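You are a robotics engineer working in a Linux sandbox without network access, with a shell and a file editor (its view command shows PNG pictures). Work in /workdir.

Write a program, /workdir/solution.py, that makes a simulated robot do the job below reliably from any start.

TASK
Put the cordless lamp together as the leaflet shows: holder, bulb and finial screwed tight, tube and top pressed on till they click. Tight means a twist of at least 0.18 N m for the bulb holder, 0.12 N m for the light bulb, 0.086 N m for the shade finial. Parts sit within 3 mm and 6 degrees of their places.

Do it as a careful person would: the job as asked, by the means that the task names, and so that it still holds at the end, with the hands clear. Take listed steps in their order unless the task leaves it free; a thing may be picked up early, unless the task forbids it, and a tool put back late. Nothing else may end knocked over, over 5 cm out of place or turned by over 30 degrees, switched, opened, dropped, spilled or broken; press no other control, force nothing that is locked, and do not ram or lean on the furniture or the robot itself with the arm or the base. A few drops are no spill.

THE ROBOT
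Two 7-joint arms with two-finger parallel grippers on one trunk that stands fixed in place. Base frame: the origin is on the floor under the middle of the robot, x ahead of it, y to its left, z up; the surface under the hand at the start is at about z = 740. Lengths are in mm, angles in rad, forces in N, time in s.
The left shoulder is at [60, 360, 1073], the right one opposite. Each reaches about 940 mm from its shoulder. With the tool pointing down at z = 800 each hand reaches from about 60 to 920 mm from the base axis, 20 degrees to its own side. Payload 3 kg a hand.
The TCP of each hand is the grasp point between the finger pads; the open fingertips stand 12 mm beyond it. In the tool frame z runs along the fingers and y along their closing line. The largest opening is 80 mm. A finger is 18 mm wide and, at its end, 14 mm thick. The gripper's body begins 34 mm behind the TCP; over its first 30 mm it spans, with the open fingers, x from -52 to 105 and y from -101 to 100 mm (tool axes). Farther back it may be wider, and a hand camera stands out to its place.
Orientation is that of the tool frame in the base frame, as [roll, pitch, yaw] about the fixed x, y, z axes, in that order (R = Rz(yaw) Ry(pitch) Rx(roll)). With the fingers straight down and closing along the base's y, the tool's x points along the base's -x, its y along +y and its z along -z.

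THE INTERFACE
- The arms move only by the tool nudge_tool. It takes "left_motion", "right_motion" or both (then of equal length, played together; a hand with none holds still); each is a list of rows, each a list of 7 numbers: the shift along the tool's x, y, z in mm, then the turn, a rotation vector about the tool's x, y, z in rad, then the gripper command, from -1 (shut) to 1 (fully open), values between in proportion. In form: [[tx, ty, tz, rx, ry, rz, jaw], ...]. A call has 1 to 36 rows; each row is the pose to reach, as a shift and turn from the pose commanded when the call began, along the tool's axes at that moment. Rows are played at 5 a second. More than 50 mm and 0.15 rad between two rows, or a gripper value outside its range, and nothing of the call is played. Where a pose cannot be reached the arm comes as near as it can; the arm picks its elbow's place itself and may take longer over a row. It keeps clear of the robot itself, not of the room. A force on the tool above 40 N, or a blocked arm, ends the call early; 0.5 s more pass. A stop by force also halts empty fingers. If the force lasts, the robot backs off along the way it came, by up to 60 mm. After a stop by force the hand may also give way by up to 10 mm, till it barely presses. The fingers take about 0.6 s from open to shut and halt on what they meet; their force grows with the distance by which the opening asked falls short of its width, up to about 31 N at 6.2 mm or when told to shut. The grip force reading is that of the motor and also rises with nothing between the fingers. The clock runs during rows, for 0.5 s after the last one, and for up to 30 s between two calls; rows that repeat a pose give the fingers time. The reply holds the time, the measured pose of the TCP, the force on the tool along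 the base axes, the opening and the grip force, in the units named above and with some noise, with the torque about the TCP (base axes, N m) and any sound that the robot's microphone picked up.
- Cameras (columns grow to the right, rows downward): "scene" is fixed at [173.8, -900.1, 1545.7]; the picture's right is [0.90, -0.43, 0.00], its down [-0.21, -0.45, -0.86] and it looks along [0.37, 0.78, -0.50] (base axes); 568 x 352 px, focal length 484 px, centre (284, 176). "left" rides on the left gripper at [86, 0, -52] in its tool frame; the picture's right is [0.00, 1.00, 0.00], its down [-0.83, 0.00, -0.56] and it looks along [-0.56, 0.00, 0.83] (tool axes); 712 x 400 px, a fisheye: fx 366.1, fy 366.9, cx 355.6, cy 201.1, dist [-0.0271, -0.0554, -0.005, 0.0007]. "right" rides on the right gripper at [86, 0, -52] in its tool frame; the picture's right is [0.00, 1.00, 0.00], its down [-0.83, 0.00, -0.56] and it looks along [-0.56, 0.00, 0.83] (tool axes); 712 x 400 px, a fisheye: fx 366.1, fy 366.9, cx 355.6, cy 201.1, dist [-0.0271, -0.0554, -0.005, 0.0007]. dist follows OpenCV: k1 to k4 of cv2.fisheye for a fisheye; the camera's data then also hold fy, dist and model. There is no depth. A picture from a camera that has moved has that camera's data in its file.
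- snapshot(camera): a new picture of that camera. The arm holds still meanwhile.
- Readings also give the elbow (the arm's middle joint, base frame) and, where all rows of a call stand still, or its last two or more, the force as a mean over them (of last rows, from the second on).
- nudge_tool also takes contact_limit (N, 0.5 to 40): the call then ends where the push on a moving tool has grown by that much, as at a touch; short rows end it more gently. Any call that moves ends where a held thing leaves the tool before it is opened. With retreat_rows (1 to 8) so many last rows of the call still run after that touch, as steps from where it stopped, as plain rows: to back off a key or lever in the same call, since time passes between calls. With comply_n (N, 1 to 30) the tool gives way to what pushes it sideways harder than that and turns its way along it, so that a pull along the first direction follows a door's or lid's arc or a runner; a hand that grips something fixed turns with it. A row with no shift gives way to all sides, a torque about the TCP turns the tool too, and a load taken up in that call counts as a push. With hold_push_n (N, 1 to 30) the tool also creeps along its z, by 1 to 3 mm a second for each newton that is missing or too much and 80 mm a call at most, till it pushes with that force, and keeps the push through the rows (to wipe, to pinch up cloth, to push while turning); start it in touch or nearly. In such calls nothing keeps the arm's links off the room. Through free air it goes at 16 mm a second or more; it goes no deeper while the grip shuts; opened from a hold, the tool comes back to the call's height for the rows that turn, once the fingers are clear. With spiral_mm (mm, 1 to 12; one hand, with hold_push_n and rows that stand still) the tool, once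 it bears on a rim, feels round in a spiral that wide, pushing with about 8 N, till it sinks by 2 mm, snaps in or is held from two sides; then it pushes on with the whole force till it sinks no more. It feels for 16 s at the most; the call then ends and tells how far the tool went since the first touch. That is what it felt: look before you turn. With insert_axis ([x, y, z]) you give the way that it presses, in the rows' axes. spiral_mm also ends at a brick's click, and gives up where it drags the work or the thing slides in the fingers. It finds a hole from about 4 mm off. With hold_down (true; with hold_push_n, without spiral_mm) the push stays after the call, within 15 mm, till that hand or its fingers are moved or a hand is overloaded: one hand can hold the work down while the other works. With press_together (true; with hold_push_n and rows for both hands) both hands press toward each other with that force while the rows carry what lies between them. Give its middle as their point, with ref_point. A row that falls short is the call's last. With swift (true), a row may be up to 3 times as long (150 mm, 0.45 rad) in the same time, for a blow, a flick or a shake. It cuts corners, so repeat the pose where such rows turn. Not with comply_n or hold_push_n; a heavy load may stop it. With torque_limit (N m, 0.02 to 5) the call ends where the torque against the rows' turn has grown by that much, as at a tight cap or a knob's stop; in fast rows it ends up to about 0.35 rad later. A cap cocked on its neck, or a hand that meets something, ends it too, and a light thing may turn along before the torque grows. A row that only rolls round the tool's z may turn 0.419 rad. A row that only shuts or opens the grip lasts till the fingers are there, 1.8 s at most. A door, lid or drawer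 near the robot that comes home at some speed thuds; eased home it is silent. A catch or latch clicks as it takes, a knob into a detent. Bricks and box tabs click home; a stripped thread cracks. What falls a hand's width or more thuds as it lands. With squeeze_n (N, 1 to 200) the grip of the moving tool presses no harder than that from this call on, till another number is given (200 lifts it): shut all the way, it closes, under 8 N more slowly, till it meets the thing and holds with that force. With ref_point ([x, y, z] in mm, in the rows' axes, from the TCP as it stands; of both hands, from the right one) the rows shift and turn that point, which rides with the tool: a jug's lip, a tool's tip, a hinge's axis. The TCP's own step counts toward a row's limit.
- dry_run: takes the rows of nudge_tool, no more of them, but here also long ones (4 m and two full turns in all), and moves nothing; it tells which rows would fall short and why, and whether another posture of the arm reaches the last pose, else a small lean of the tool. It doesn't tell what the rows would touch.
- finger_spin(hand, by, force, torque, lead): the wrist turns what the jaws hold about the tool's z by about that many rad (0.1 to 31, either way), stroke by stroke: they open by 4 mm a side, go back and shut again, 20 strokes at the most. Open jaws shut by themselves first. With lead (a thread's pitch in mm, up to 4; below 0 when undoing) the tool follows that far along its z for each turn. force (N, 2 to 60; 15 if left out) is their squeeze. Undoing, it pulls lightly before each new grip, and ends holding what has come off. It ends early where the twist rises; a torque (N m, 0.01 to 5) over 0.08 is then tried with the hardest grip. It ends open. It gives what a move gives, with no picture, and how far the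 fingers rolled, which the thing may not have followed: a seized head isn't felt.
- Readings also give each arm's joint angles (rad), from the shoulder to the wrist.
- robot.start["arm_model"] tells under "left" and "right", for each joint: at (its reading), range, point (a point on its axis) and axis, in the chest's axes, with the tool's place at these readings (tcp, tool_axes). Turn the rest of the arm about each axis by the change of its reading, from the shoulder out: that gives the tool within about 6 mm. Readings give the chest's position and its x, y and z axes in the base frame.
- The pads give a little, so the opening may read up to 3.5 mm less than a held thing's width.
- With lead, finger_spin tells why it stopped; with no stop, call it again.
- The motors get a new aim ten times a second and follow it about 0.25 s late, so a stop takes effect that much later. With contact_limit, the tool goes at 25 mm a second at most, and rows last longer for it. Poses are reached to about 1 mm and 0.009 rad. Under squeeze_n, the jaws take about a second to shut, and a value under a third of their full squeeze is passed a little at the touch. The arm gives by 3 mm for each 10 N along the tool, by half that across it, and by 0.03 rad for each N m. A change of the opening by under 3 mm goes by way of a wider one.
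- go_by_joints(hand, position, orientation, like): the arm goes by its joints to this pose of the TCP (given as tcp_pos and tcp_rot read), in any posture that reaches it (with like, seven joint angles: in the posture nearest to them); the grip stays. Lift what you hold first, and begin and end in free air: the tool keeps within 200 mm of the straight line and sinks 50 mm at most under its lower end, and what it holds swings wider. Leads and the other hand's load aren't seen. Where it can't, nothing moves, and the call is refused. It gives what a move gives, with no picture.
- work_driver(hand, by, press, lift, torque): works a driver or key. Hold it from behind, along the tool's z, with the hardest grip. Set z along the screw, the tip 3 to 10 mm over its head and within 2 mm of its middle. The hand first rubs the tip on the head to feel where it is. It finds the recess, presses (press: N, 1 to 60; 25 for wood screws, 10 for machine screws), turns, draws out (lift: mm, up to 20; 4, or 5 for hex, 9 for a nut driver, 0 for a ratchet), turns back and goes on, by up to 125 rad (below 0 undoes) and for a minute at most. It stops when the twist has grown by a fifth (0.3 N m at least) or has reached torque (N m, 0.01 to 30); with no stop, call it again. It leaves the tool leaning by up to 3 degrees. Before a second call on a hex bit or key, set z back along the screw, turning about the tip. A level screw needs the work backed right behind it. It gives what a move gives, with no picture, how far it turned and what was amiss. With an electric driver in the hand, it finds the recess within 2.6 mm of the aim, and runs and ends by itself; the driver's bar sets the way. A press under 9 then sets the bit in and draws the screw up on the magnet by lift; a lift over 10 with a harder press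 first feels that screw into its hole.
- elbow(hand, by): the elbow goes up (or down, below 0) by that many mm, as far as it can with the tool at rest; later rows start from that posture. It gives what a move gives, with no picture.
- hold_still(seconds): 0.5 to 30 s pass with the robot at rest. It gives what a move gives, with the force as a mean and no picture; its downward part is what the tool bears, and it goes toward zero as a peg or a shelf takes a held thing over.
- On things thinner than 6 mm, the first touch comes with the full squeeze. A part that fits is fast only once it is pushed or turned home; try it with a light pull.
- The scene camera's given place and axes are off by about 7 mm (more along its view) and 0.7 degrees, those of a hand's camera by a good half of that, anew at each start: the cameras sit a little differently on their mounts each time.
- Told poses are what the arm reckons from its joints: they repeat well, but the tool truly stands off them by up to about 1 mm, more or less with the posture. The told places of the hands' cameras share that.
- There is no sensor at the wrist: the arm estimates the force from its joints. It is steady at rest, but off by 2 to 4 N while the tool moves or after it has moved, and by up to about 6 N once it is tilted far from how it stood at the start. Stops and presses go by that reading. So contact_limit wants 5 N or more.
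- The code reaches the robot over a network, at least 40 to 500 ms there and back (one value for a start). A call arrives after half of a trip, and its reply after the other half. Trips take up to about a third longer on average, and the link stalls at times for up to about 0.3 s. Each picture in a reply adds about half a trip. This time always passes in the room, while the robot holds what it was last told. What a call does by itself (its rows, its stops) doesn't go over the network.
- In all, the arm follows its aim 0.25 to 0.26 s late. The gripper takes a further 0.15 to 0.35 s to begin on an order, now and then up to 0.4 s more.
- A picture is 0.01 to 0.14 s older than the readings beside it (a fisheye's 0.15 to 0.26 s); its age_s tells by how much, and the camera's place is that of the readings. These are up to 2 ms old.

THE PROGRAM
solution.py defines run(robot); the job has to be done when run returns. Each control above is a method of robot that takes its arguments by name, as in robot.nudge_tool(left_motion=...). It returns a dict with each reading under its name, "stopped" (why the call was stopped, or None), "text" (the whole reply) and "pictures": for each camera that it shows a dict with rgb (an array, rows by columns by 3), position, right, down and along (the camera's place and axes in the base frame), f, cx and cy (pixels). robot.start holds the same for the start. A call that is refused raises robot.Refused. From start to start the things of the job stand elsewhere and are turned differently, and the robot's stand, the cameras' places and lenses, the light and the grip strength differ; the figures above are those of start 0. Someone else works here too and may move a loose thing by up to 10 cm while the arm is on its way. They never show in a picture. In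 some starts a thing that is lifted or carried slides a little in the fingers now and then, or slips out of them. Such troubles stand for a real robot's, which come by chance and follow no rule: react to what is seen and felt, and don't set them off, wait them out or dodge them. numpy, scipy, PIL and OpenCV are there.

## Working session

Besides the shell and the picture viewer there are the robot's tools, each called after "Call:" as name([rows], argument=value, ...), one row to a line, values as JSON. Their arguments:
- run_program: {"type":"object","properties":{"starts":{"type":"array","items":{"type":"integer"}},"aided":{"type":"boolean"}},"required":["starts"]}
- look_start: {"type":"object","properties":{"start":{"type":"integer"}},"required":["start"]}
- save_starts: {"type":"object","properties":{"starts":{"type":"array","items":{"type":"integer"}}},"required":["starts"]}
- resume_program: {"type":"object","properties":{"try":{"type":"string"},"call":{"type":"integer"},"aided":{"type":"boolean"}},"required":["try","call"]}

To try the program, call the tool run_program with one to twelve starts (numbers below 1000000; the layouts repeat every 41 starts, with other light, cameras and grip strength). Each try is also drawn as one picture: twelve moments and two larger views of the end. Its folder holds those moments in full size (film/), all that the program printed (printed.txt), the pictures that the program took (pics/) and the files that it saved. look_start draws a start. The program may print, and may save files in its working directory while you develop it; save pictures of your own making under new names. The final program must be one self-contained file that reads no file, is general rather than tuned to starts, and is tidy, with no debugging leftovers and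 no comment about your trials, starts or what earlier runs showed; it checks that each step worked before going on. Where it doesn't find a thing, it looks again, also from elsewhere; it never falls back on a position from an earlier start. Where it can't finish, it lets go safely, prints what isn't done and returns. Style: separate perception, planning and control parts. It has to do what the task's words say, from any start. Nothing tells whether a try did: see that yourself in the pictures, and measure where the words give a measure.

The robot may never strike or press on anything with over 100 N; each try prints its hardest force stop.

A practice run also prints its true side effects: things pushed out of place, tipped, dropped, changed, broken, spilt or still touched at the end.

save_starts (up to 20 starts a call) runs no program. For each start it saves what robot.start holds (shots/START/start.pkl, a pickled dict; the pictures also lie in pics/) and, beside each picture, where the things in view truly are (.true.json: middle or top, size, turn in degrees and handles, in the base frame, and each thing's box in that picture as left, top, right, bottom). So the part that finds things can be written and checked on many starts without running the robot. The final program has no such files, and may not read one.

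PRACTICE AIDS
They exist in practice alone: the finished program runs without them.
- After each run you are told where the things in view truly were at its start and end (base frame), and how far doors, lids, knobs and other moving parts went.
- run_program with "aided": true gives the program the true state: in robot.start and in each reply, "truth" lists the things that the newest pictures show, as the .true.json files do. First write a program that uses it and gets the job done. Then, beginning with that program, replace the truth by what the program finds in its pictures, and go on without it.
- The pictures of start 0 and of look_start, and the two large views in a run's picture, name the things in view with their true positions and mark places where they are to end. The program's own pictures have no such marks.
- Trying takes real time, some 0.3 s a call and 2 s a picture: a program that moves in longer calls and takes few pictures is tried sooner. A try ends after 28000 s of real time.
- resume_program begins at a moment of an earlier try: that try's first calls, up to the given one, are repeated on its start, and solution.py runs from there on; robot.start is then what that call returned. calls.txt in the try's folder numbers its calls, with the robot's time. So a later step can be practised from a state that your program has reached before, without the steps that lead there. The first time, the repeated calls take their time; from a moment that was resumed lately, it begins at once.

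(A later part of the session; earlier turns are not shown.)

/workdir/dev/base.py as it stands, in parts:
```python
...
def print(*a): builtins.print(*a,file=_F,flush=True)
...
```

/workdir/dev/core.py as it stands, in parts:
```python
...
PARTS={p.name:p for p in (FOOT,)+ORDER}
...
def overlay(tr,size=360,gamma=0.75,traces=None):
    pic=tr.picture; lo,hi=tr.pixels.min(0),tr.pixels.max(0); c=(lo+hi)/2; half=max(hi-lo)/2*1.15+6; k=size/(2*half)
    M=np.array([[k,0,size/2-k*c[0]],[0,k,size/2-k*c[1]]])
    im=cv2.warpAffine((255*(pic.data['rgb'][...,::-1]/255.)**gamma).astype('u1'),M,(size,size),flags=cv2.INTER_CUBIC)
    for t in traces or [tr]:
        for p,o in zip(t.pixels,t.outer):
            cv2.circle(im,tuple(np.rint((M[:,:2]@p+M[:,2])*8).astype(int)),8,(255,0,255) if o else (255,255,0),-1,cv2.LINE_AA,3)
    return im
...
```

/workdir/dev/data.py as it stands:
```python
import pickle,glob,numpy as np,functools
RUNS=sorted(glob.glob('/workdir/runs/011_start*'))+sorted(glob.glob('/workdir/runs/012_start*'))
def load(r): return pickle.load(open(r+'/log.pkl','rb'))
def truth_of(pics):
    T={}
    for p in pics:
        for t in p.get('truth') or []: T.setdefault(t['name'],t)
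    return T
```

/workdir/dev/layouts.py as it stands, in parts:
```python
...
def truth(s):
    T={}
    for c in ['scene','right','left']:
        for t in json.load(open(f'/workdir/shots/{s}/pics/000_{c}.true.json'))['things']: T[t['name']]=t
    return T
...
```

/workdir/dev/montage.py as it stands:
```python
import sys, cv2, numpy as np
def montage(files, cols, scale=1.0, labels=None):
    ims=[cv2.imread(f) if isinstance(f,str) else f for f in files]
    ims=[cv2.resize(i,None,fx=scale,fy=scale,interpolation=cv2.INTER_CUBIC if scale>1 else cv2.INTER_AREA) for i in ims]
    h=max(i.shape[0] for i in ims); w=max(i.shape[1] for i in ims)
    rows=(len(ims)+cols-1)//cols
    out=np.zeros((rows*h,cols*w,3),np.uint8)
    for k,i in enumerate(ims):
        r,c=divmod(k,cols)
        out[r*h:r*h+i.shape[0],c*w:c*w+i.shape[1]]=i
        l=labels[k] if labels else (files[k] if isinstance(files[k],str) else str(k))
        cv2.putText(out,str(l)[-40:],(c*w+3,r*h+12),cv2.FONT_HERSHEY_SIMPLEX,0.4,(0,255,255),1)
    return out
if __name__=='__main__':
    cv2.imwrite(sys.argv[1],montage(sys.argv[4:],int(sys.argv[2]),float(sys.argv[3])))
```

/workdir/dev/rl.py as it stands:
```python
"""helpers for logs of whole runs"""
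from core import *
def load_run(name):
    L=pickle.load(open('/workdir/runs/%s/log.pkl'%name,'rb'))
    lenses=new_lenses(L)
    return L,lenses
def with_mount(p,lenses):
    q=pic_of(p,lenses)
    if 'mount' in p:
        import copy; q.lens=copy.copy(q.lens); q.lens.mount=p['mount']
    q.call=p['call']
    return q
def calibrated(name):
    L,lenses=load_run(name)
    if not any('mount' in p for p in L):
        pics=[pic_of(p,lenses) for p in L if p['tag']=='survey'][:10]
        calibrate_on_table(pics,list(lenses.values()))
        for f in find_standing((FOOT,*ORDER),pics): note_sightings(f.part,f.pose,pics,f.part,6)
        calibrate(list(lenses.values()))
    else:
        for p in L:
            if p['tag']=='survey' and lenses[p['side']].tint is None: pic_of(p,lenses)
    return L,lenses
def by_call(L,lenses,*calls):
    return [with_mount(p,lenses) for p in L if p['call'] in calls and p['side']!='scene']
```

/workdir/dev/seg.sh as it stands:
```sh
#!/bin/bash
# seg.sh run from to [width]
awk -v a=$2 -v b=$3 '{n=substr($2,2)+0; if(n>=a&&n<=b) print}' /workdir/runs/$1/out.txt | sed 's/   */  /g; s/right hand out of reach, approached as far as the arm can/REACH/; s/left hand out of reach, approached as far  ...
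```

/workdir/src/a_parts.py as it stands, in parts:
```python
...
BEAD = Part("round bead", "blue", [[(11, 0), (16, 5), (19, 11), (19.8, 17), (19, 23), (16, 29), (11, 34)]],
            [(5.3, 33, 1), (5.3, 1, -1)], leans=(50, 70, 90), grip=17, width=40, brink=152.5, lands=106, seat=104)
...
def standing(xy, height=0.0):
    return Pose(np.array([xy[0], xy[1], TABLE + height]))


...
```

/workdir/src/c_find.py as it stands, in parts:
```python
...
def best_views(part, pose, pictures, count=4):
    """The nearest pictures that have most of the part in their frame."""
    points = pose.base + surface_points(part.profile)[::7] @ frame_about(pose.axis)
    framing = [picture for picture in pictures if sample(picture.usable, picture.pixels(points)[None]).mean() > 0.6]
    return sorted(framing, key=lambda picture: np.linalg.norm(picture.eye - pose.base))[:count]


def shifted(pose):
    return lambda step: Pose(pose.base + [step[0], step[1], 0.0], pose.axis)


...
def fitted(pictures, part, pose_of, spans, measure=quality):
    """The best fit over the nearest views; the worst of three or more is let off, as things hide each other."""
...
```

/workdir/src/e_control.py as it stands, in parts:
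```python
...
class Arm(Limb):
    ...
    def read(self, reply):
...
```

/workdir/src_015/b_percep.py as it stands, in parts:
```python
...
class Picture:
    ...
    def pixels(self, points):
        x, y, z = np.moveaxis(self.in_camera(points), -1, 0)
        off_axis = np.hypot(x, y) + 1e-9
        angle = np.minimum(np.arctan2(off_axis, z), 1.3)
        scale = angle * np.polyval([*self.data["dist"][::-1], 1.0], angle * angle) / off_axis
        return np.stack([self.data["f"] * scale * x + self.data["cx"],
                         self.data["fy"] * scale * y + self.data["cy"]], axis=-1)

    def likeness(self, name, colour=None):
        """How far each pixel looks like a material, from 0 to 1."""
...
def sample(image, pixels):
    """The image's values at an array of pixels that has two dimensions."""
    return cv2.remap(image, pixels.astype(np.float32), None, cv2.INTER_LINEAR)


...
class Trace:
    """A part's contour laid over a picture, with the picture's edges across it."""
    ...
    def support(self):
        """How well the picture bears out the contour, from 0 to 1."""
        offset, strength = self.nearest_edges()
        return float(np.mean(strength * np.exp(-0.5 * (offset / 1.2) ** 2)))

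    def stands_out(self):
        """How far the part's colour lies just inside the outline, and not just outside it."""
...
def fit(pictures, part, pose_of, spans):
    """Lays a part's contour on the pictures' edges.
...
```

Call:
run_program(starts=[1,2,3,5,7,9,11,12], aided=true)

```text
start 1: the program ran to its end; ended at 1038 s after 406 calls; force stops 0; side effects: none; picture: runs/019_start1/film.png
truly, at the start (base frame, mm): seat disc middle [810.0, 87.0, 747.0], turned 111.0 degrees; pear vase middle [706.0, 149.0, 769.0], turned -6.0 degrees; spacer ring middle [865.0, 279.0, 745.0], turned -87.0 degrees; round bead middle [650.0, -62.0, 757.0], turned 141.0 degrees; gallery dish middle [561.0, -48.0, 747.0], turned 105.0 degrees; lamp shade middle [870.0, -355.0, 794.0], turned -70.0 degrees; bulb holder middle [684.0, 262.0, 756.0], turned 153.0 degrees; light bulb middle [572.0, -185.0, 770.0], turned -95.0 degrees; opal tube middle [838.0, -177.0, 785.0], turned 16.0 degrees; studded top middle [696.0, -321.0, 762.0], turned 52.0 degrees; shade finial middle [590.0, -422.0, 754.0], turned -145.0 degrees; lamp foot middle [778.0, -50.0, 816.0], turned -90.0 degrees
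truly, at the end (base frame, mm): seat disc middle [760.0, -86.0, 768.0], turned 69.0 degrees; pear vase middle [761.0, -87.0, 804.0], turned -23.0 degrees; spacer ring middle [760.0, -86.0, 838.0], turned -101.0 degrees; round bead middle [761.0, -87.0, 861.0], turned -165.0 degrees; lamp shade middle [761.0, -87.0, 946.0], turned -49.0 degrees; bulb holder middle [760.0, -86.0, 898.0], turned 98.0 degrees; opal tube middle [761.0, -87.0, 927.0], turned 39.0 degrees; studded top middle [761.0, -87.0, 987.0], turned 70.0 degrees; shade finial middle [761.0, -87.0, 1014.0], turned -165.0 degrees
The lamp is together.

start 2: the program ran to its end; ended at 1136 s after 444 calls; force stops 0; side effects: none; picture: runs/019_start2/film.png
truly, at the start (base frame, mm): seat disc middle [627.0, 353.0, 747.0], turned -85.0 degrees; pear vase middle [789.0, 346.0, 769.0], turned 48.0 degrees; spacer ring middle [675.0, 435.0, 745.0], turned -113.0 degrees; round bead middle [722.0, 516.0, 757.0], turned -32.0 degrees; gallery dish middle [643.0, 219.0, 747.0], turned -146.0 degrees; lamp shade middle [723.0, -234.0, 794.0], turned -98.0 degrees; bulb holder middle [514.0, 410.0, 756.0], turned -6.0 degrees; light bulb middle [615.0, -67.0, 770.0], turned 111.0 degrees; opal tube middle [736.0, -19.0, 785.0], turned 99.0 degrees; studded top middle [835.0, 14.0, 762.0], turned -97.0 degrees; shade finial middle [582.0, 41.0, 754.0], turned 59.0 degrees; espresso spoon middle [607.0, -487.0, 755.0], turned -90.0 degrees; espresso spoon middle [643.0, -487.0, 755.0], turned -90.0 degrees; espresso cup middle [710.0, -506.0, 768.0], turned -90.0 degrees; espresso cup middle [710.0, -400.0, 768.0], turned -90.0 degrees; sugar pot middle [793.0, -517.0, 762.0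], turned -90.0 degrees
truly, at the end (base frame, mm): seat disc middle [728.0, 99.0, 768.0], turned -121.0 degrees; pear vase middle [728.0, 99.0, 804.0], turned 23.0 degrees; spacer ring middle [728.0, 99.0, 838.0], turned 174.0 degrees; round bead middle [727.0, 100.0, 861.0], turned 112.0 degrees; lamp shade middle [727.0, 99.0, 946.0], turned -75.0 degrees; opal tube middle [727.0, 99.0, 927.0], turned 80.0 degrees; studded top middle [727.0, 99.0, 987.0], turned 165.0 degrees; shade finial middle [727.0, 99.0, 1014.0], turned 24.0 degrees; espresso spoon middle [607.0, -487.0, 755.0], turned -90.0 degrees; espresso spoon middle [643.0, -487.0, 755.0], turned -90.0 degrees
The lamp is together.

start 3: the program ran to its end; ended at 930 s after 365 calls; force stops 0; side effects: none; picture: runs/019_start3/film.png
truly, at the start (base frame, mm): seat disc middle [465.0, 275.0, 747.0], turned 16.0 degrees; pear vase middle [637.0, 320.0, 769.0], turned -27.0 degrees; spacer ring middle [778.0, 178.0, 745.0], turned 70.0 degrees; round bead middle [740.0, 300.0, 757.0], turned 121.0 degrees; gallery dish middle [650.0, 196.0, 747.0], turned 178.0 degrees; lamp shade middle [750.0, -327.0, 794.0], turned -167.0 degrees; bulb holder middle [547.0, 8.0, 756.0], turned 79.0 degrees; light bulb middle [583.0, -241.0, 770.0], turned -2.0 degrees; opal tube middle [480.0, 58.0, 785.0], turned 35.0 degrees; studded top middle [441.0, -355.0, 762.0], turned 10.0 degrees; shade finial middle [720.0, -181.0, 754.0], turned -123.0 degrees; lamp foot middle [678.0, 0.0, 816.0], turned -90.0 degrees; espresso cup middle [660.0, -500.0, 768.0], turned -90.0 degrees
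truly, at the end (base frame, mm): seat disc middle [678.0, 0.0, 768.0], turned -4.0 degrees; pear vase middle [678.0, 1.0, 804.0], turned -56.0 degrees; spacer ring middle [678.0, 0.0, 838.0], turned 37.0 degrees; round bead middle [678.0, 0.0, 861.0], turned 94.0 degrees; gallery dish middle [678.0, 0.0, 885.0], turned 160.0 degrees; lamp shade middle [678.0, 0.0, 946.0], turned -141.0 degrees; light bulb middle [678.0, 0.0, 932.0], turned -152.0 degrees; opal tube middle [678.0, 0.0, 927.0], turned 40.0 degrees; studded top middle [678.0, 0.0, 987.0], turned 39.0 degrees; shade finial middle [678.0, 0.0, 1014.0], turned -83.0 degrees; espresso spoon middle [557.0, -587.0, 755.0], turned -90.0 degrees; espresso spoon middle [593.0, -587.0, 755.0], turned -90.0 degrees; espresso cup middle [660.0, -500.0, 768.0], turned -90.0 degrees; espresso cup middle [660.0, -606.0, 768.0], turned -90.0 degrees
The lamp is together.

start 5: the program ran to its end; ended at 1099 s after 375 calls; force stops 0; side effects: none; picture: runs/019_start5/film.png
truly, at the start (base frame, mm): seat disc middle [630.0, 221.0, 747.0], turned 140.0 degrees; pear vase middle [628.0, 388.0, 769.0], turned -13.0 degrees; spacer ring middle [681.0, 454.0, 745.0], turned 86.0 degrees; round bead middle [798.0, 318.0, 757.0], turned 89.0 degrees; gallery dish middle [524.0, 482.0, 747.0], turned 48.0 degrees; lamp shade middle [713.0, -181.0, 794.0], turned -82.0 degrees; bulb holder middle [845.0, 396.0, 756.0], turned 49.0 degrees; light bulb middle [544.0, 148.0, 770.0], turned 6.0 degrees; opal tube middle [456.0, -136.0, 785.0], turned -120.0 degrees; studded top middle [760.0, -34.0, 762.0], turned 6.0 degrees; shade finial middle [484.0, -49.0, 754.0], turned 122.0 degrees
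truly, at the end (base frame, mm): seat disc middle [729.0, 100.0, 768.0], turned 119.0 degrees; pear vase middle [729.0, 100.0, 804.0], turned -53.0 degrees; spacer ring middle [729.0, 100.0, 838.0], turned 55.0 degrees; round bead middle [729.0, 100.0, 861.0], turned 41.0 degrees; lamp shade middle [728.0, 99.0, 946.0], turned -47.0 degrees; opal tube middle [729.0, 100.0, 927.0], turned -89.0 degrees; studded top middle [729.0, 100.0, 987.0], turned 145.0 degrees; shade finial middle [729.0, 100.0, 1014.0], turned 115.0 degrees; espresso spoon middle [607.0, -487.0, 755.0], turned -90.0 degrees; espresso spoon middle [643.0, -487.0, 755.0], turned -90.0 degrees
The lamp is together.

start 7: the program ran to its end; ended at 1047 s after 390 calls; force stops 0; side effects: none; picture: runs/019_start7/film.png
truly, at the start (base frame, mm): seat disc middle [740.0, 396.0, 747.0], turned -154.0 degrees; pear vase middle [591.0, 127.0, 769.0], turned 162.0 degrees; spacer ring middle [785.0, 149.0, 745.0], turned 76.0 degrees; round bead middle [609.0, 237.0, 757.0], turned -127.0 degrees; gallery dish middle [505.0, -65.0, 747.0], turned 64.0 degrees; lamp shade middle [676.0, -248.0, 794.0], turned -88.0 degrees; bulb holder middle [497.0, 343.0, 756.0], turned -144.0 degrees; light bulb middle [443.0, -234.0, 770.0], turned -72.0 degrees; opal tube middle [675.0, -387.0, 785.0], turned -154.0 degrees; studded top middle [493.0, -156.0, 762.0], turned 166.0 degrees; shade finial middle [758.0, -109.0, 754.0], turned 1.0 degrees; lamp foot middle [678.0, 0.0, 816.0], turned -90.0 degrees; leaflet middle [923.0, 54.0, 873.0], turned -88.0 degrees; espresso cup middle [660.0, -500.0, 768.0], turned -90.0 degrees
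truly, at the end (base frame, mm): seat disc middle [678.0, 0.0, 768.0], turned 172.0 degrees; pear vase middle [678.0, 0.0, 804.0], turned 150.0 degrees; spacer ring middle [678.0, 0.0, 838.0], turned 46.0 degrees; round bead middle [678.0, 0.0, 861.0], turned -144.0 degrees; gallery dish middle [678.0, 0.0, 885.0], turned 92.0 degrees; lamp shade middle [678.0, 0.0, 946.0], turned -69.0 degrees; bulb holder middle [678.0, 0.0, 898.0], turned 168.0 degrees; light bulb middle [678.0, 0.0, 932.0], turned 168.0 degrees; opal tube middle [678.0, 0.0, 927.0], turned 164.0 degrees; studded top middle [678.0, 0.0, 987.0], turned 171.0 degrees; shade finial middle [678.0, 0.0, 1014.0], turned -62.0 degrees; espresso spoon middle [557.0, -587.0, 755.0], turned -90.0 degrees; espresso spoon middle [593.0, -587.0, 755.0], turned -90.0 degrees; espresso cup middle [660.0, -500.0, 768.0], turned -90.0 degrees; espresso cup middle [660.0, -606.0, 768.0], turned -90.0 degrees
The lamp is together.

start 9: the program ran to its end; ended at 1044 s after 403 calls; force stops 0; side effects: none; picture: runs/019_start9/film.png
truly, at the start (base frame, mm): seat disc middle [577.0, -14.0, 747.0], turned -56.0 degrees; pear vase middle [682.0, 285.0, 769.0], turned 89.0 degrees; spacer ring middle [651.0, 133.0, 745.0], turned 156.0 degrees; round bead middle [613.0, -107.0, 757.0], turned -25.0 degrees; gallery dish middle [778.0, 108.0, 747.0], turned 100.0 degrees; lamp shade middle [829.0, -394.0, 794.0], turned -83.0 degrees; bulb holder middle [761.0, 378.0, 756.0], turned 115.0 degrees; light bulb middle [518.0, -156.0, 770.0], turned -103.0 degrees; opal tube middle [840.0, -12.0, 785.0], turned 112.0 degrees; studded top middle [616.0, -262.0, 762.0], turned -159.0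 degrees; shade finial middle [689.0, -345.0, 754.0], turned 7.0 degrees; lamp foot middle [728.0, -50.0, 816.0], turned -90.0 degrees
truly, at the end (base frame, mm): seat disc middle [729.0, -49.0, 768.0], turned -95.0 degrees; pear vase middle [729.0, -49.0, 804.0], turned 60.0 degrees; spacer ring middle [729.0, -49.0, 838.0], turned 140.0 degrees; round bead middle [729.0, -49.0, 861.0], turned 57.0 degrees; gallery dish middle [729.0, -49.0, 885.0], turned 87.0 degrees; lamp shade middle [730.0, -49.0, 946.0], turned -56.0 degrees; bulb holder middle [728.0, -50.0, 898.0], turned 63.0 degrees; light bulb middle [728.0, -50.0, 932.0], turned 75.0 degrees; opal tube middle [729.0, -49.0, 927.0], turned 22.0 degrees; studded top middle [729.0, -49.0, 987.0], turned 156.0 degrees; shade finial middle [729.0, -49.0, 1014.0], turned 17.0 degrees; espresso spoon middle [607.0, -637.0, 755.0], turned -90.0 degrees; espresso spoon middle [643.0, -637.0, 755.0], turned -90.0 degrees
The lamp is together.

start 11: the program ran to its end; ended at 1073 s after 377 calls; force stops 0; side effects: none; picture: runs/019_start11/film.png
truly, at the start (base frame, mm): seat disc middle [582.0, -66.0, 747.0], turned -103.0 degrees; pear vase middle [843.0, 455.0, 769.0], turned 8.0 degrees; spacer ring middle [580.0, 182.0, 745.0], turned -69.0 degrees; round bead middle [539.0, 383.0, 757.0], turned 124.0 degrees; gallery dish middle [649.0, 538.0, 747.0], turned -95.0 degrees; lamp shade middle [751.0, -141.0, 794.0], turned -92.0 degrees; bulb holder middle [617.0, 383.0, 756.0], turned -81.0 degrees; light bulb middle [734.0, 317.0, 770.0], turned 15.0 degrees; opal tube middle [486.0, -121.0, 785.0], turned -107.0 degrees; studded top middle [590.0, 90.0,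 762.0], turned 53.0 degrees; shade finial middle [851.0, 58.0, 754.0], turned 158.0 degrees; lamp foot middle [728.0, 150.0, 816.0], turned -90.0 degrees
truly, at the end (base frame, mm): seat disc middle [729.0, 149.0, 768.0], turned 38.0 degrees; pear vase middle [728.0, 149.0, 804.0], turned -18.0 degrees; spacer ring middle [728.0, 150.0, 838.0], turned -38.0 degrees; round bead middle [729.0, 150.0, 861.0], turned 103.0 degrees; lamp shade middle [729.0, 150.0, 946.0], turned -42.0 degrees; opal tube middle [728.0, 150.0, 927.0], turned -77.0 degrees; studded top middle [728.0, 150.0, 987.0], turned 107.0 degrees; shade finial middle [728.0, 150.0, 1014.0], turned -107.0 degrees; espresso spoon middle [607.0, -437.0, 755.0], turned -90.0 degrees; espresso spoon middle [643.0, -437.0, 755.0], turned -90.0 degrees
The lamp is together.

start 12: the program ran to its end; ended at 492 s after 311 calls; force stops 0; side effects: none; picture: runs/019_start12/film.png
truly, at the start (base frame, mm): seat disc middle [591.0, 86.0, 747.0], turned 99.0 degrees; pear vase middle [705.0, 235.0, 769.0], turned -126.0 degrees; spacer ring middle [579.0, 461.0, 745.0], turned -50.0 degrees; round bead middle [812.0, -43.0, 757.0], turned 41.0 degrees; gallery dish middle [601.0, 285.0, 747.0], turned -12.0 degrees; lamp shade middle [927.0, -242.0, 794.0], turned -7.0 degrees; bulb holder middle [625.0, 360.0, 756.0], turned -110.0 degrees; light bulb middle [841.0, 195.0, 770.0], turned -67.0 degrees; opal tube middle [821.0, 269.0, 785.0], turned 6.0 degrees; studded top middle [467.0, -10.0, 762.0], turned 73.0 degrees; shade finial middle [712.0, -47.0, 754.0], turned -165.0 degrees; lamp foot middle [728.0, 100.0, 816.0], turned -90.0 degrees; espresso cup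 middle [710.0, -400.0, 768.0], turned -90.0 degrees; leaflet middle [987.0, 100.0, 873.0], turned -90.0 degrees
truly, at the end (base frame, mm): seat disc middle [728.0, 100.0, 768.0], turned 121.0 degrees; pear vase middle [728.0, 99.0, 804.0], turned -136.0 degrees; spacer ring middle [728.0, 99.0, 838.0], turned -37.0 degrees; round bead middle [812.0, -43.0, 757.0], turned 41.0 degrees; gallery dish middle [601.0, 285.0, 747.0], turned -12.0 degrees; lamp shade middle [927.0, -242.0, 794.0], turned -7.0 degrees; bulb holder middle [625.0, 360.0, 756.0], turned -110.0 degrees; light bulb middle [841.0, 195.0, 770.0], turned -67.0 degrees; opal tube middle [821.0, 269.0, 785.0], turned 6.0 degrees; studded top middle [467.0, -10.0, 762.0], turned 73.0 degrees; shade finial middle [712.0, -47.0, 754.0], turned -165.0 degrees; espresso spoon middle [607.0, -487.0, 755.0], turned -90.0 degrees; espresso spoon middle [643.0, -487.0, 755.0], turned -90.0 degrees
Not done: round bead, gallery dish, bulb holder, light bulb, opal tube, studded top, lamp shade, shade finial (the round bead was not where it had been).
```

```bash
cd /workdir; python3 dev/brief.py 019 | cut -c1-330 | awk '!(/not where it had been/ && c[$0]++>0)' | head -70; dev/seg.sh 019_start12 92 125 210
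```

```text
== 019_start1
    foot(r c3.4 shift) disc(l c2.2 t-16) vase(r c1.9 t-16) ring(l c1.9 t-16) bead(r c0.7) dish(r c0.0) holder(l c3.0 shift) holder(r c0.0) bulb(r c0.0) tube(r c1.9) top(r c0.0) shade(r c1.0 t-8) finial(r c0.1) [search#366]
   !! #372 ! install Slipped the shade finial has slipped out
    finial(r c0.1) | end 1037.8 s elbow y 374 j3 0.24 swings 15
== 019_start2
    disc(l c0.0) vase(l c0.0) ring(l c0.2) bead(l c0.0) [search#118]
   !! #124 ! install Slipped the round bead has slipped out
    bead(l c0.0) tube(r c3.1 shift) top(r c12.7 t30 shift) dish(l c0.0) holder(l c0.1) bulb(l c1.6) tube(l c0.0) top(l c0.0) shade(r c1.5 t-16) finial(r c6.8 t-23 shift) finial(l c0.0)
   !! #408 ! install Setback the shade finial has slid in the fingers
    finial(l c0.0) | end 1135.5 s elbow y 390 j3 0.65 swings 16
== 019_start3
    disc(l c0.4) vase(l c0.0) ring(l c0.4) bead(l c0.0) dish(l c0.0) holder(r c2.4) bulb(r c0.1) tube(l c0.0) top(r c0.7) shade(r c0.0) finial(r c0.6) | end 930.3 s elbow y 376 j3 0.41 swings 19
== 019_start5
    disc(l c0.2) vase(l c0.0) ring(l c0.0) bead(l c0.3) dish(l c0.1) holder(l c0.9) bulb(l c0.0) tube(l c0.0) shade(r c3.0 shift) top(r c4.0 shift) top(l c0.0) [spiral#309] shade(l c0.0) finial(l c0.0) | end 1098.5 s elbow y 404 j3 0.59 swings 17
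== 019_start7
    disc(l c0.0) vase(r c0.0) ring(l c0.6) bead(l c0.0) finial(r c6.9 t16 shift) dish(l c0.4) holder(l c0.2) bulb(l c0.1) tube(r c0.7) top(r c0.5) shade(r c0.0) finial(r c0.2) | end 1046.5 s elbow y 378 j3 0.69 swings 22
== 019_start9
    disc(r c0.3) vase(l c0.6) [search#77]
   !! #83 ! install Setback the pear vase was not where it had been
    vase(l c0.6 t-8) ring(r c0.4) bead(l c1.4 t-8) tube(r c7.4 t-23 shift) dish(l c0.6 t-8) holder(l c0.6) bulb(r c0.0) tube(r c0.0) top(r c0.6) shade(r c0.1) finial(r c0.0) | end 1043.8 s elbow y 373 j3 0.5 swings 20
== 019_start11
    finial(l c13.0 t30 shift) disc(l c1.3) vase(l c0.7 t-8) ring(l c0.3) bead(l c0.3) dish(l c0.0) holder(l c0.0) [search#186]
   !! #192 ! install Setback the bulb holder was not where it had been
    holder(l c0.1) bulb(l c0.0) tube(l c0.0) [spiral#269] top(l c2.2) shade(r c2.7 t-23) finial(l c0.0) | end 1073.2 s elbow y 422 j3 0.62 swings 17
== 019_start12
    disc(l c0.2) vase(l c0.3) ring(l c0.1) bead(r c2.1 t-16) [search#129]
   !! #135 ! install Setback the round bead was not where it had been
    bead(r c2.1 t-16) [search#142]
   !! #148 ! install Setback the round bead was not where it had been
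    bead(r c2.1 t-16) [search#155]
   !! #161 ! install Setback the round bead was not where it had been
    bead(r c2.1 t-16) [search#168]
   !! #174 ! install Setback the round bead was not where it had been
    bead(r c2.1 t-16) [search#181]
   !! #187 ! install Setback the round bead was not where it had been
    bead(r c2.1 t-16) [search#194]
   !! #200 ! install Setback the round bead was not where it had been
    bead(r c2.1 t-16) [search#207]
   !! #213 ! install Setback the round bead was not where it had been
    bead(r c2.1 t-16) [search#220]
   !! #226 ! install Setback the round bead was not where it had been
    bead(r c2.1 t-16) [search#233]
   !! #239 ! install Setback the round bead was not where it had been
    bead(r c2.1 t-16) [search#246]
   !! #252 ! install Setback the round bead was not where it had been
    bead(r c2.1 t-16) [search#259]
   !! #265 ! install Setback the round bead was not where it had been
    bead(r c2.1 t-16) [search#272]
   !! #280 ! install Setback the round bead was not where it had been
    bead(r c2.1 t-16) [search#287]
   !! #293 ! install Setback the round bead was not where it had been
    bead(r c2.1 t-16) [search#300]
   !! #306 ! install Setback the round bead was not where it had been
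    | end 491.7 s elbow y 379 j3 0.22 swings 10
 156.0 #92  . l 3  [579.9 460.8 781.2] F [-0.3, -0.9, 3.0] w 79.9 0.1 j-0.00,0.50,-0.16 e374  
 156.0 #92  > sighted left spacer ring <[579.9 460.8 740. ] lean 0 head 0> 5
 156.0 #93  = sighted  -> <[580.1 460.7 740. ] lean 0 head 0> TRUTH [579.0, 461.0] z[740.0, 751.0] tilt0
 157.4 #94  . l 2  [580.1 460.6 771.3] F [-1.3, -1.2, 3.1] w 55.8 0.1 j-0.01,0.52,-0.15 e374  
 158.8 #95  . l 3 {'contact_limit': 8.0} [580.2 460.6 754.1] F [0.1, -1.6, 2.1] w 55.8 0.1 j-0.02,0.57,-0.14 e376  
 160.5 #96  . l 1  [580.  461.  753.4] F [-1.1, -0.9, 0.4] w 33.0 31.5 j-0.04,0.57,-0.13 e379  
 160.5 #97  = depth_in_hand spacer ring [-0.2 -0.  13.4] [ 0.  0. -1.] -> -0.38 TRUTH [580.0, 461.0] z[740.0, 751.0] tilt0
 160.5 #97  = take  -> -0.38 
 160.5 #97  > mount left -0.37 -0.38
 160.5 #97  = find_lamp 2 [2] [728.6  99.5] -> [728.5  99.5] TRUTH [728.0, 100.0] z[740.0, 892.0] tilt0
 164.6 #98  . l 15  [729.6  99.9 927.6] F [-0.8, -3.3, 1.2] w 33.0 31.6 j0.44,0.67,-0.08 e256  
 164.6 #99  > insert left [728.5  99.5] -0.37
 166.1 #100  . l 3 {'contact_limit': 8.0} [728.7 100.  912.7] F [0.7, -1.3, 1.5] w 33.0 32.1 j0.43,0.69,-0.08 e254  
 167.2 #101  . l 2  [728.9 100.  913.2] F [-1.5, -1.2, 1.1] w 33.0 32.2 j0.43,0.69,-0.08 e254  
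 168.3 #102  . l 2  [728.9 100.  913.2] F [-1.0, -0.5, 0.8] w 33.0 31.6 j0.43,0.69,-0.08 e254  
 169.3 #103  . l 2  [728.9 100.  913.2] F [-0.2, -0.1, 0.6] w 33.0 32.2 j0.43,0.69,-0.08 e254  
 177.0 #104  . l 35 {'contact_limit': 6.0} [728.  99.2 860.9] F [1.3, -1.3, 1.9] w 33.0 31.6 j0.43,0.76,-0.07 e249  
 177.0 #104  > fasten left spacer ring
 178.4 #105  . l 1  [728.1  99.1 861. ] F [-0.4, -0.5, 1.4] w 56.1 0.0 j0.43,0.76,-0.07 e250  
 180.1 #106  . l 5  [727.9  99.  929.4] F [-0.2, -2.2, 1.2] w 56.1 0.0 j0.43,0.67,-0.07 e256  
 181.3 #107  . l 1  [727.9  99.  929.4] F [1.1, -2.1, 1.3] w 79.9 0.1 j0.43,0.67,-0.07 e256  
 181.3 #107  > height_of left spacer ring
 181.3 #107  > inspect_lamp left
 184.0 #108  . l 10  [710.2 160.8 937.3] F [-0.1, -1.7, 1.1] w 79.9 0.1 j0.24,0.54,0.07 e300  
 188.3 #110  . l 17  [673.  67.1 937.4] F [-0.8, -0.5, 1.2] w 79.9 0.0 j0.63,0.54,-0.21 e238  
 188.3 #111  = find_lamp 3 [2] [728.6  99.5] -> [728.4  99.3] TRUTH [728.0, 100.0] z[740.0, 892.0] tilt0
 188.3 #111  = inspect_lamp  -> [2] TRUTH [728.0, 100.0] z[740.0, 892.0] tilt0
 188.3 #111  = height_on_lamp spacer ring [728.6  99.5] [2] -> 92.52 TRUTH [728.0, 99.0] z[833.0, 844.0] tilt0
 188.3 #111  = height_of  -> 92.52 TRUTH [728.0, 99.0] z[833.0, 844.0] tilt0
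 188.3 #111  = install  -> True TRUTH [728.0, 99.0] z[833.0, 844.0] tilt0
 188.3 #111  > install round bead
 191.2 #112  . l 2  [673.8  67.7 967.7] F [-1.1, -1.4, 2.1] w 79.9 0.1 j0.63,0.51,-0.22 e243  
 194.1 #113  . l go_by_joints  [ 399.8  330.  1090. ] F [-0.3, -1.7, 0.7] w 79.9 0.2 j0.09,-0.67,0.00 e370  
 195.4 #114  . l 3  [ 399.9  329.9 1060. ] F [-0.2, -2.0, 3.0] w 79.9 0.1 j0.09,-0.64,0.00 e371  
 195.4 #115  .dry every row is in reach
 195.4 #115  > carry_out plan(round bead right c2.1 <[811.9 -43.2 759. ] y38 t-16> -> None y34 t-16)
 195.4 #115  > inspect_lamp right
 200.1 #116  . r 19  [667.6 118.5 936.6] F [0.9, 0.8, 1.5] w 79.9 0.0 j0.40,0.95,0.47 e-208  
 201.4 #118  . r 2  [667.4 118.7 967.1] F [-0.3, 1.0, 0.6] w 79.9 0.1 j0.41,0.93,0.47 e-207  
 203.1 #119  . r go_by_joints  [667.  119.  967.5] F [-0.9, 0.2, 2.4] w 79.9 0.0 j0.67,0.87,0.00 e-178  
 205.6 #120  . r 9  [675.5  62.5 936.8] F [0.2, 0.6, 1.8] w 79.9 0.1 j0.51,0.77,0.14 e-215  
 208.5 #122  . r 10  [723.8  34.7 936.6] F [0.0, -0.7, 0.5] w 79.9 0.1 j0.38,0.90,0.27 e-229  
 208.5 #123  = find_lamp 3 [3] [728.4  99.3] -> [728.4  99.4] TRUTH [728.0, 100.0] z[740.0, 892.0] tilt0
 208.5 #123  = inspect_lamp  -> [3] TRUTH [728.0, 100.0] z[740.0, 892.0] tilt0
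 208.5 #123  > take plan(round bead right c2.1 <[811.9 -43.2 759. ] y38 t-16> -> None y34 t-16)
 211.7 #124  . r 11  [812.2 -43.7 874. ] F [0.5, 0.6, 3.4] w 79.9 0.1 j0.29,0.98,0.15 e-261  
 211.7 #124  > sighted right round bead <[811.9 -43.2 740. ] lean 0 head 0> 12
 211.7 #125  = sighted  -> <[811.8 -42.7 740. ] lean 0 head 0> TRUTH [812.0, -43.0] z[740.0, 774.0] tilt0
```

```bash
cd /workdir && dev/seg.sh 019_start12 125 135 210; cd dev; cat > t27.py <<'E'
from rl import *
L,lenses=calibrated('019_start12')
ims=[]
for q in by_call(L,lenses,125,127):
    T=q.truth['round bead']; pose=standing(T['centre'])
    f=fitted([q],BEAD,shifted(pose),[5,5]); tr=Trace(q,BEAD,f.pose)
    print(q.call,f.score,f.pose.base,tr.support(),tr.stands_out(),tr.share)
    im=np.ascontiguousarray((255*(q.data['rgb'][...,::-1]/255.)**0.7).astype('u1'))
    ims.append(np.hstack([im,overlay(tr,400)]))
cv2.imwrite('x.png',np.vstack(ims))
E
python3 t27.py
```

```text
 211.7 #125  = sighted  -> <[811.8 -42.7 740. ] lean 0 head 0> TRUTH [812.0, -43.0] z[740.0, 774.0] tilt0
 213.3 #126  . r 3  [811.4 -43.  803. ] F [-0.3, 1.2, 2.9] w 79.9 0.1 j0.30,1.11,0.14 e-255  
 213.3 #126  > sighted right round bead <[811.8 -42.7 740. ] lean 0 head 0> 5
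 215.7 #128  . r 7  [811.6 -42.9 929.2] F [1.6, -0.1, 3.0] w 79.9 0.0 j0.28,0.89,0.16 e-264  
 216.6 #129  . r 1  [811.7 -42.9 929. ] F [1.7, 0.6, 3.3] w 79.9 0.0 j0.28,0.89,0.16 e-263  
 216.6 #129  > search round bead [811.8 -42.7]
 219.6 #130  . r 12  [756.  -11.6 937.1] F [-0.9, -0.1, 2.2] w 79.9 0.1 j0.51,0.92,-0.07 e-218  
 222.6 #132  . r 10  [752.3 -67.4 937.5] F [0.1, 0.9, 1.3] w 79.9 0.1 j0.36,0.79,0.07 e-257  
 225.5 #134  . r 10  [ 794.3 -104.3  937.1] F [-0.7, 0.6, 2.1] w 79.9 0.0 j0.23,0.93,0.20 e-276  
 225.5 #135  = find_anyhow round bead [3] -> round bead <[811.8 -42.8 740. ] lean 0 head 0> 0.73 TRUTH [812.0, -43.0] z[740.0, 774.0] tilt0
 225.5 #135  ! sighted Setback the round bead was not where it had been
 225.5 #135  ! take Setback the round bead was not where it had been
 225.5 #135  ! carry_out Setback the round bead was not where it had been
 225.5 #135  ! install Setback the round bead was not where it had been
 225.5 #135  > install round bead
125 0.5845234117113887 [811.85 -42.41 740.  ] 0.7543586526872467 0.8232033252716064 1.0
127 0.1788890084531179 [811.38 -42.74 740.  ] 0.3748381008781681 0.12292563915252686 1.0
```

View /workdir/dev/x.png

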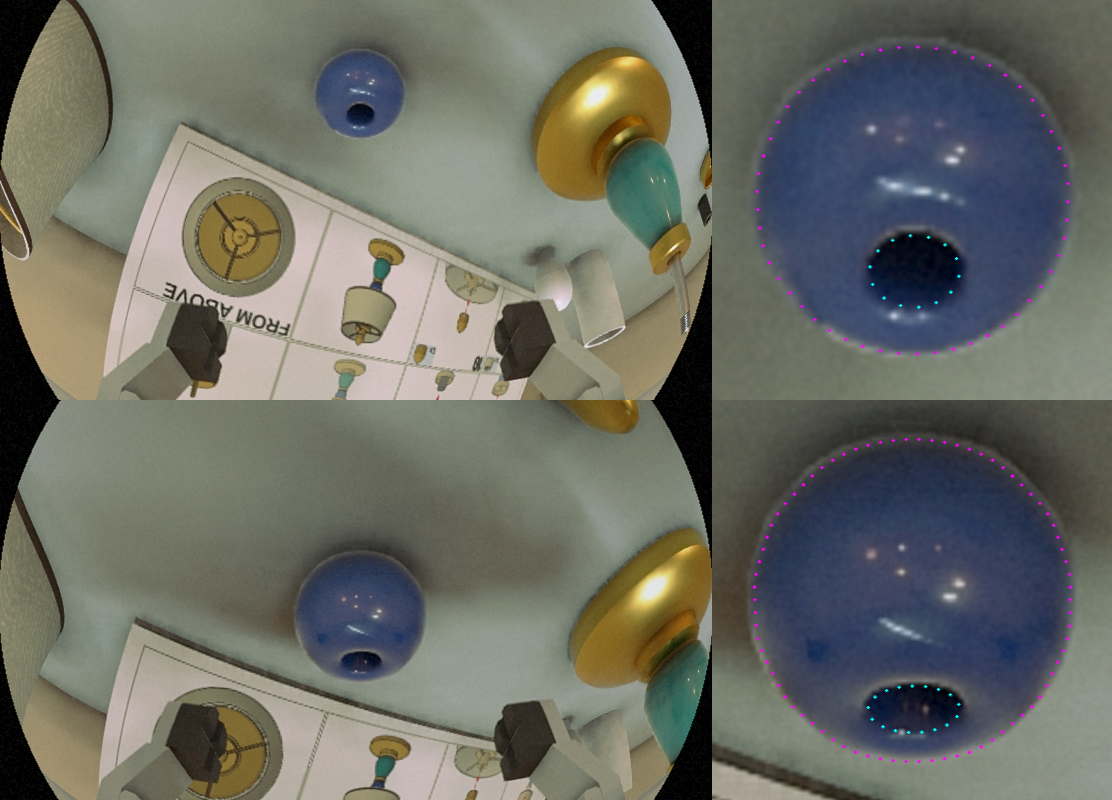

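```bash
cd /workdir/dev && cat > t28.py <<'E'
from rl import *
import sys
res=[]
rs=np.random.RandomState(0)
for name in sys.argv[2:]:
    L,lenses=calibrated(name)
    out=open('/workdir/runs/%s/out.txt'%name).read().split('\n')
    import re
    for l in out:
        m=re.match(r' *[\d.]+ #(\d+) +> sighted (\w+) (\w+ \w+) <\[(.*)\] lean 0 head 0> (\d+)',l)
        if not m: continue
        qs=by_call(L,lenses,int(m[1])+1)
        if not qs: continue
        q=qs[0]; part=PARTS[m[3]]; span=int(m[5]); T=q.truth.get(part.name)
        xy=np.array([float(v) for v in m[4].split()])[:2]
        def sc(xy):
            r=fit(best_views(part,standing(xy),[q]),part,shifted(standing(xy)),[span,span])
            if not r: return (0,0,0,0)
            t=r[1][0]; px,n=t.pixels[t.outer],t.normals[t.outer]
            k=max(3,0.15*np.linalg.norm(px-px.mean(0),axis=1).min()) if len(px) else 3
            i,o=(q.likeness(part.colour,sample(q.colour,(px+s*k*n)[None])) for s in (-1,1)) if len(px) else (np.zeros(1),)*2
            return t.support(),t.stands_out(),float(i.mean()*(1-0.7*o.mean())),np.linalg.norm(xy+r[0]-T['centre'][:2]) if T else -1
        if T and np.linalg.norm(xy-T['centre'][:2])<5:
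            res.append((part.name,span,True,*sc(xy),name,q.call))
            for d in (14+span,45):
                a=rs.rand()*6.28; res.append((part.name,span,False,*sc(xy+d*np.array([np.cos(a),np.sin(a)])),name,q.call))
        else: res.append((part.name,span,False,*sc(xy),name,q.call))
pickle.dump(res,open(sys.argv[1],'wb'))
E
export OMP_NUM_THREADS=1; (python3 t28.py r1.pkl 015_start{0,1,3,4,5,6,8,9,10,11} & python3 t28.py r2.pkl 019_start{1,2,3,5,7,9,11,12}; wait); cat > t29.py <<'E'
from core import *
R=pickle.load(open('r1.pkl','rb'))+pickle.load(open('r2.pkl','rb'))
for n in PARTS:
  for span in (12,5):
    T=np.array([r[3:7] for r in R if r[:3]==(n,span,True)]); F=np.array([r[3:7] for r in R if r[:3]==(n,span,False)])
    if not len(T): continue
    q=lambda v,c:0.85*v[:,0]*(0.5+0.5*v[:,c])
    print('%-13s %2d n%d'%(n,span,len(T)),'support T',np.sort(T[:,0])[[0,1,len(T)//2]],'F %.2f'%F[:,0].max(),'| q T %.2f F %.2f'%(q(T,1).min(),q(F,1).max()),'| q2 T %.2f F %.2f'%(q(T,2).min(),q(F,2).max()),'err %.1f'%T[:,3].max())
E
python3 t29.py
```

```text
seat disc     12 n19 support T [0.7  0.71 0.78] F 0.15 | q T 0.59 F 0.08 | q2 T 0.59 F 0.08 err 1.9
seat disc      5 n19 support T [0.62 0.64 0.75] F 0.15 | q T 0.47 F 0.09 | q2 T 0.51 F 0.09 err 1.6
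pear vase     12 n20 support T [0.53 0.56 0.66] F 0.17 | q T 0.36 F 0.10 | q2 T 0.43 F 0.10 err 2.0
pear vase      5 n18 support T [0.41 0.47 0.57] F 0.21 | q T 0.25 F 0.12 | q2 T 0.32 F 0.13 err 1.6
spacer ring   12 n19 support T [0.69 0.69 0.74] F 0.15 | q T 0.58 F 0.08 | q2 T 0.58 F 0.08 err 1.9
spacer ring    5 n18 support T [0.63 0.64 0.74] F 0.18 | q T 0.53 F 0.10 | q2 T 0.54 F 0.10 err 1.7
round bead    12 n34 support T [0.52 0.59 0.74] F 0.18 | q T 0.27 F 0.10 | q2 T 0.33 F 0.10 err 1.6
round bead     5 n33 support T [0.34 0.35 0.48] F 0.18 | q T 0.15 F 0.10 | q2 T 0.25 F 0.10 err 2.2
gallery dish  12 n17 support T [0.53 0.53 0.64] F 0.18 | q T 0.42 F 0.10 | q2 T 0.45 F 0.11 err 1.1
gallery dish   5 n17 support T [0.49 0.51 0.6 ] F 0.19 | q T 0.37 F 0.10 | q2 T 0.40 F 0.11 err 2.2
bulb holder   12 n19 support T [0.7  0.7  0.79] F 0.22 | q T 0.52 F 0.13 | q2 T 0.53 F 0.13 err 2.0
bulb holder    5 n18 support T [0.7  0.73 0.79] F 0.18 | q T 0.57 F 0.10 | q2 T 0.58 F 0.10 err 1.8
light bulb    12 n17 support T [0.6  0.61 0.76] F 0.15 | q T 0.35 F 0.09 | q2 T 0.35 F 0.09 err 1.5
light bulb     5 n17 support T [0.49 0.5  0.59] F 0.11 | q T 0.28 F 0.07 | q2 T 0.27 F 0.07 err 1.8
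opal tube     12 n20 support T [0.59 0.59 0.71] F 0.20 | q T 0.38 F 0.12 | q2 T 0.34 F 0.12 err 2.0
opal tube      5 n20 support T [0.38 0.4  0.59] F 0.18 | q T 0.22 F 0.11 | q2 T 0.22 F 0.11 err 2.3
studded top   12 n22 support T [0.65 0.66 0.77] F 0.16 | q T 0.55 F 0.09 | q2 T 0.55 F 0.09 err 2.2
studded top    5 n22 support T [0.6  0.6  0.68] F 0.15 | q T 0.50 F 0.08 | q2 T 0.51 F 0.09 err 2.2
lamp shade    12 n20 support T [0.44 0.45 0.61] F 0.18 | q T 0.37 F 0.10 | q2 T 0.36 F 0.10 err 3.4
lamp shade     5 n20 support T [0.42 0.51 0.56] F 0.20 | q T 0.34 F 0.12 | q2 T 0.31 F 0.13 err 2.0
shade finial  12 n22 support T [0.78 0.8  0.91] F 0.16 | q T 0.65 F 0.07 | q2 T 0.66 F 0.07 err 2.1
shade finial   5 n22 support T [0.66 0.73 0.89] F 0.15 | q T 0.52 F 0.09 | q2 T 0.54 F 0.09 err 2.2
```

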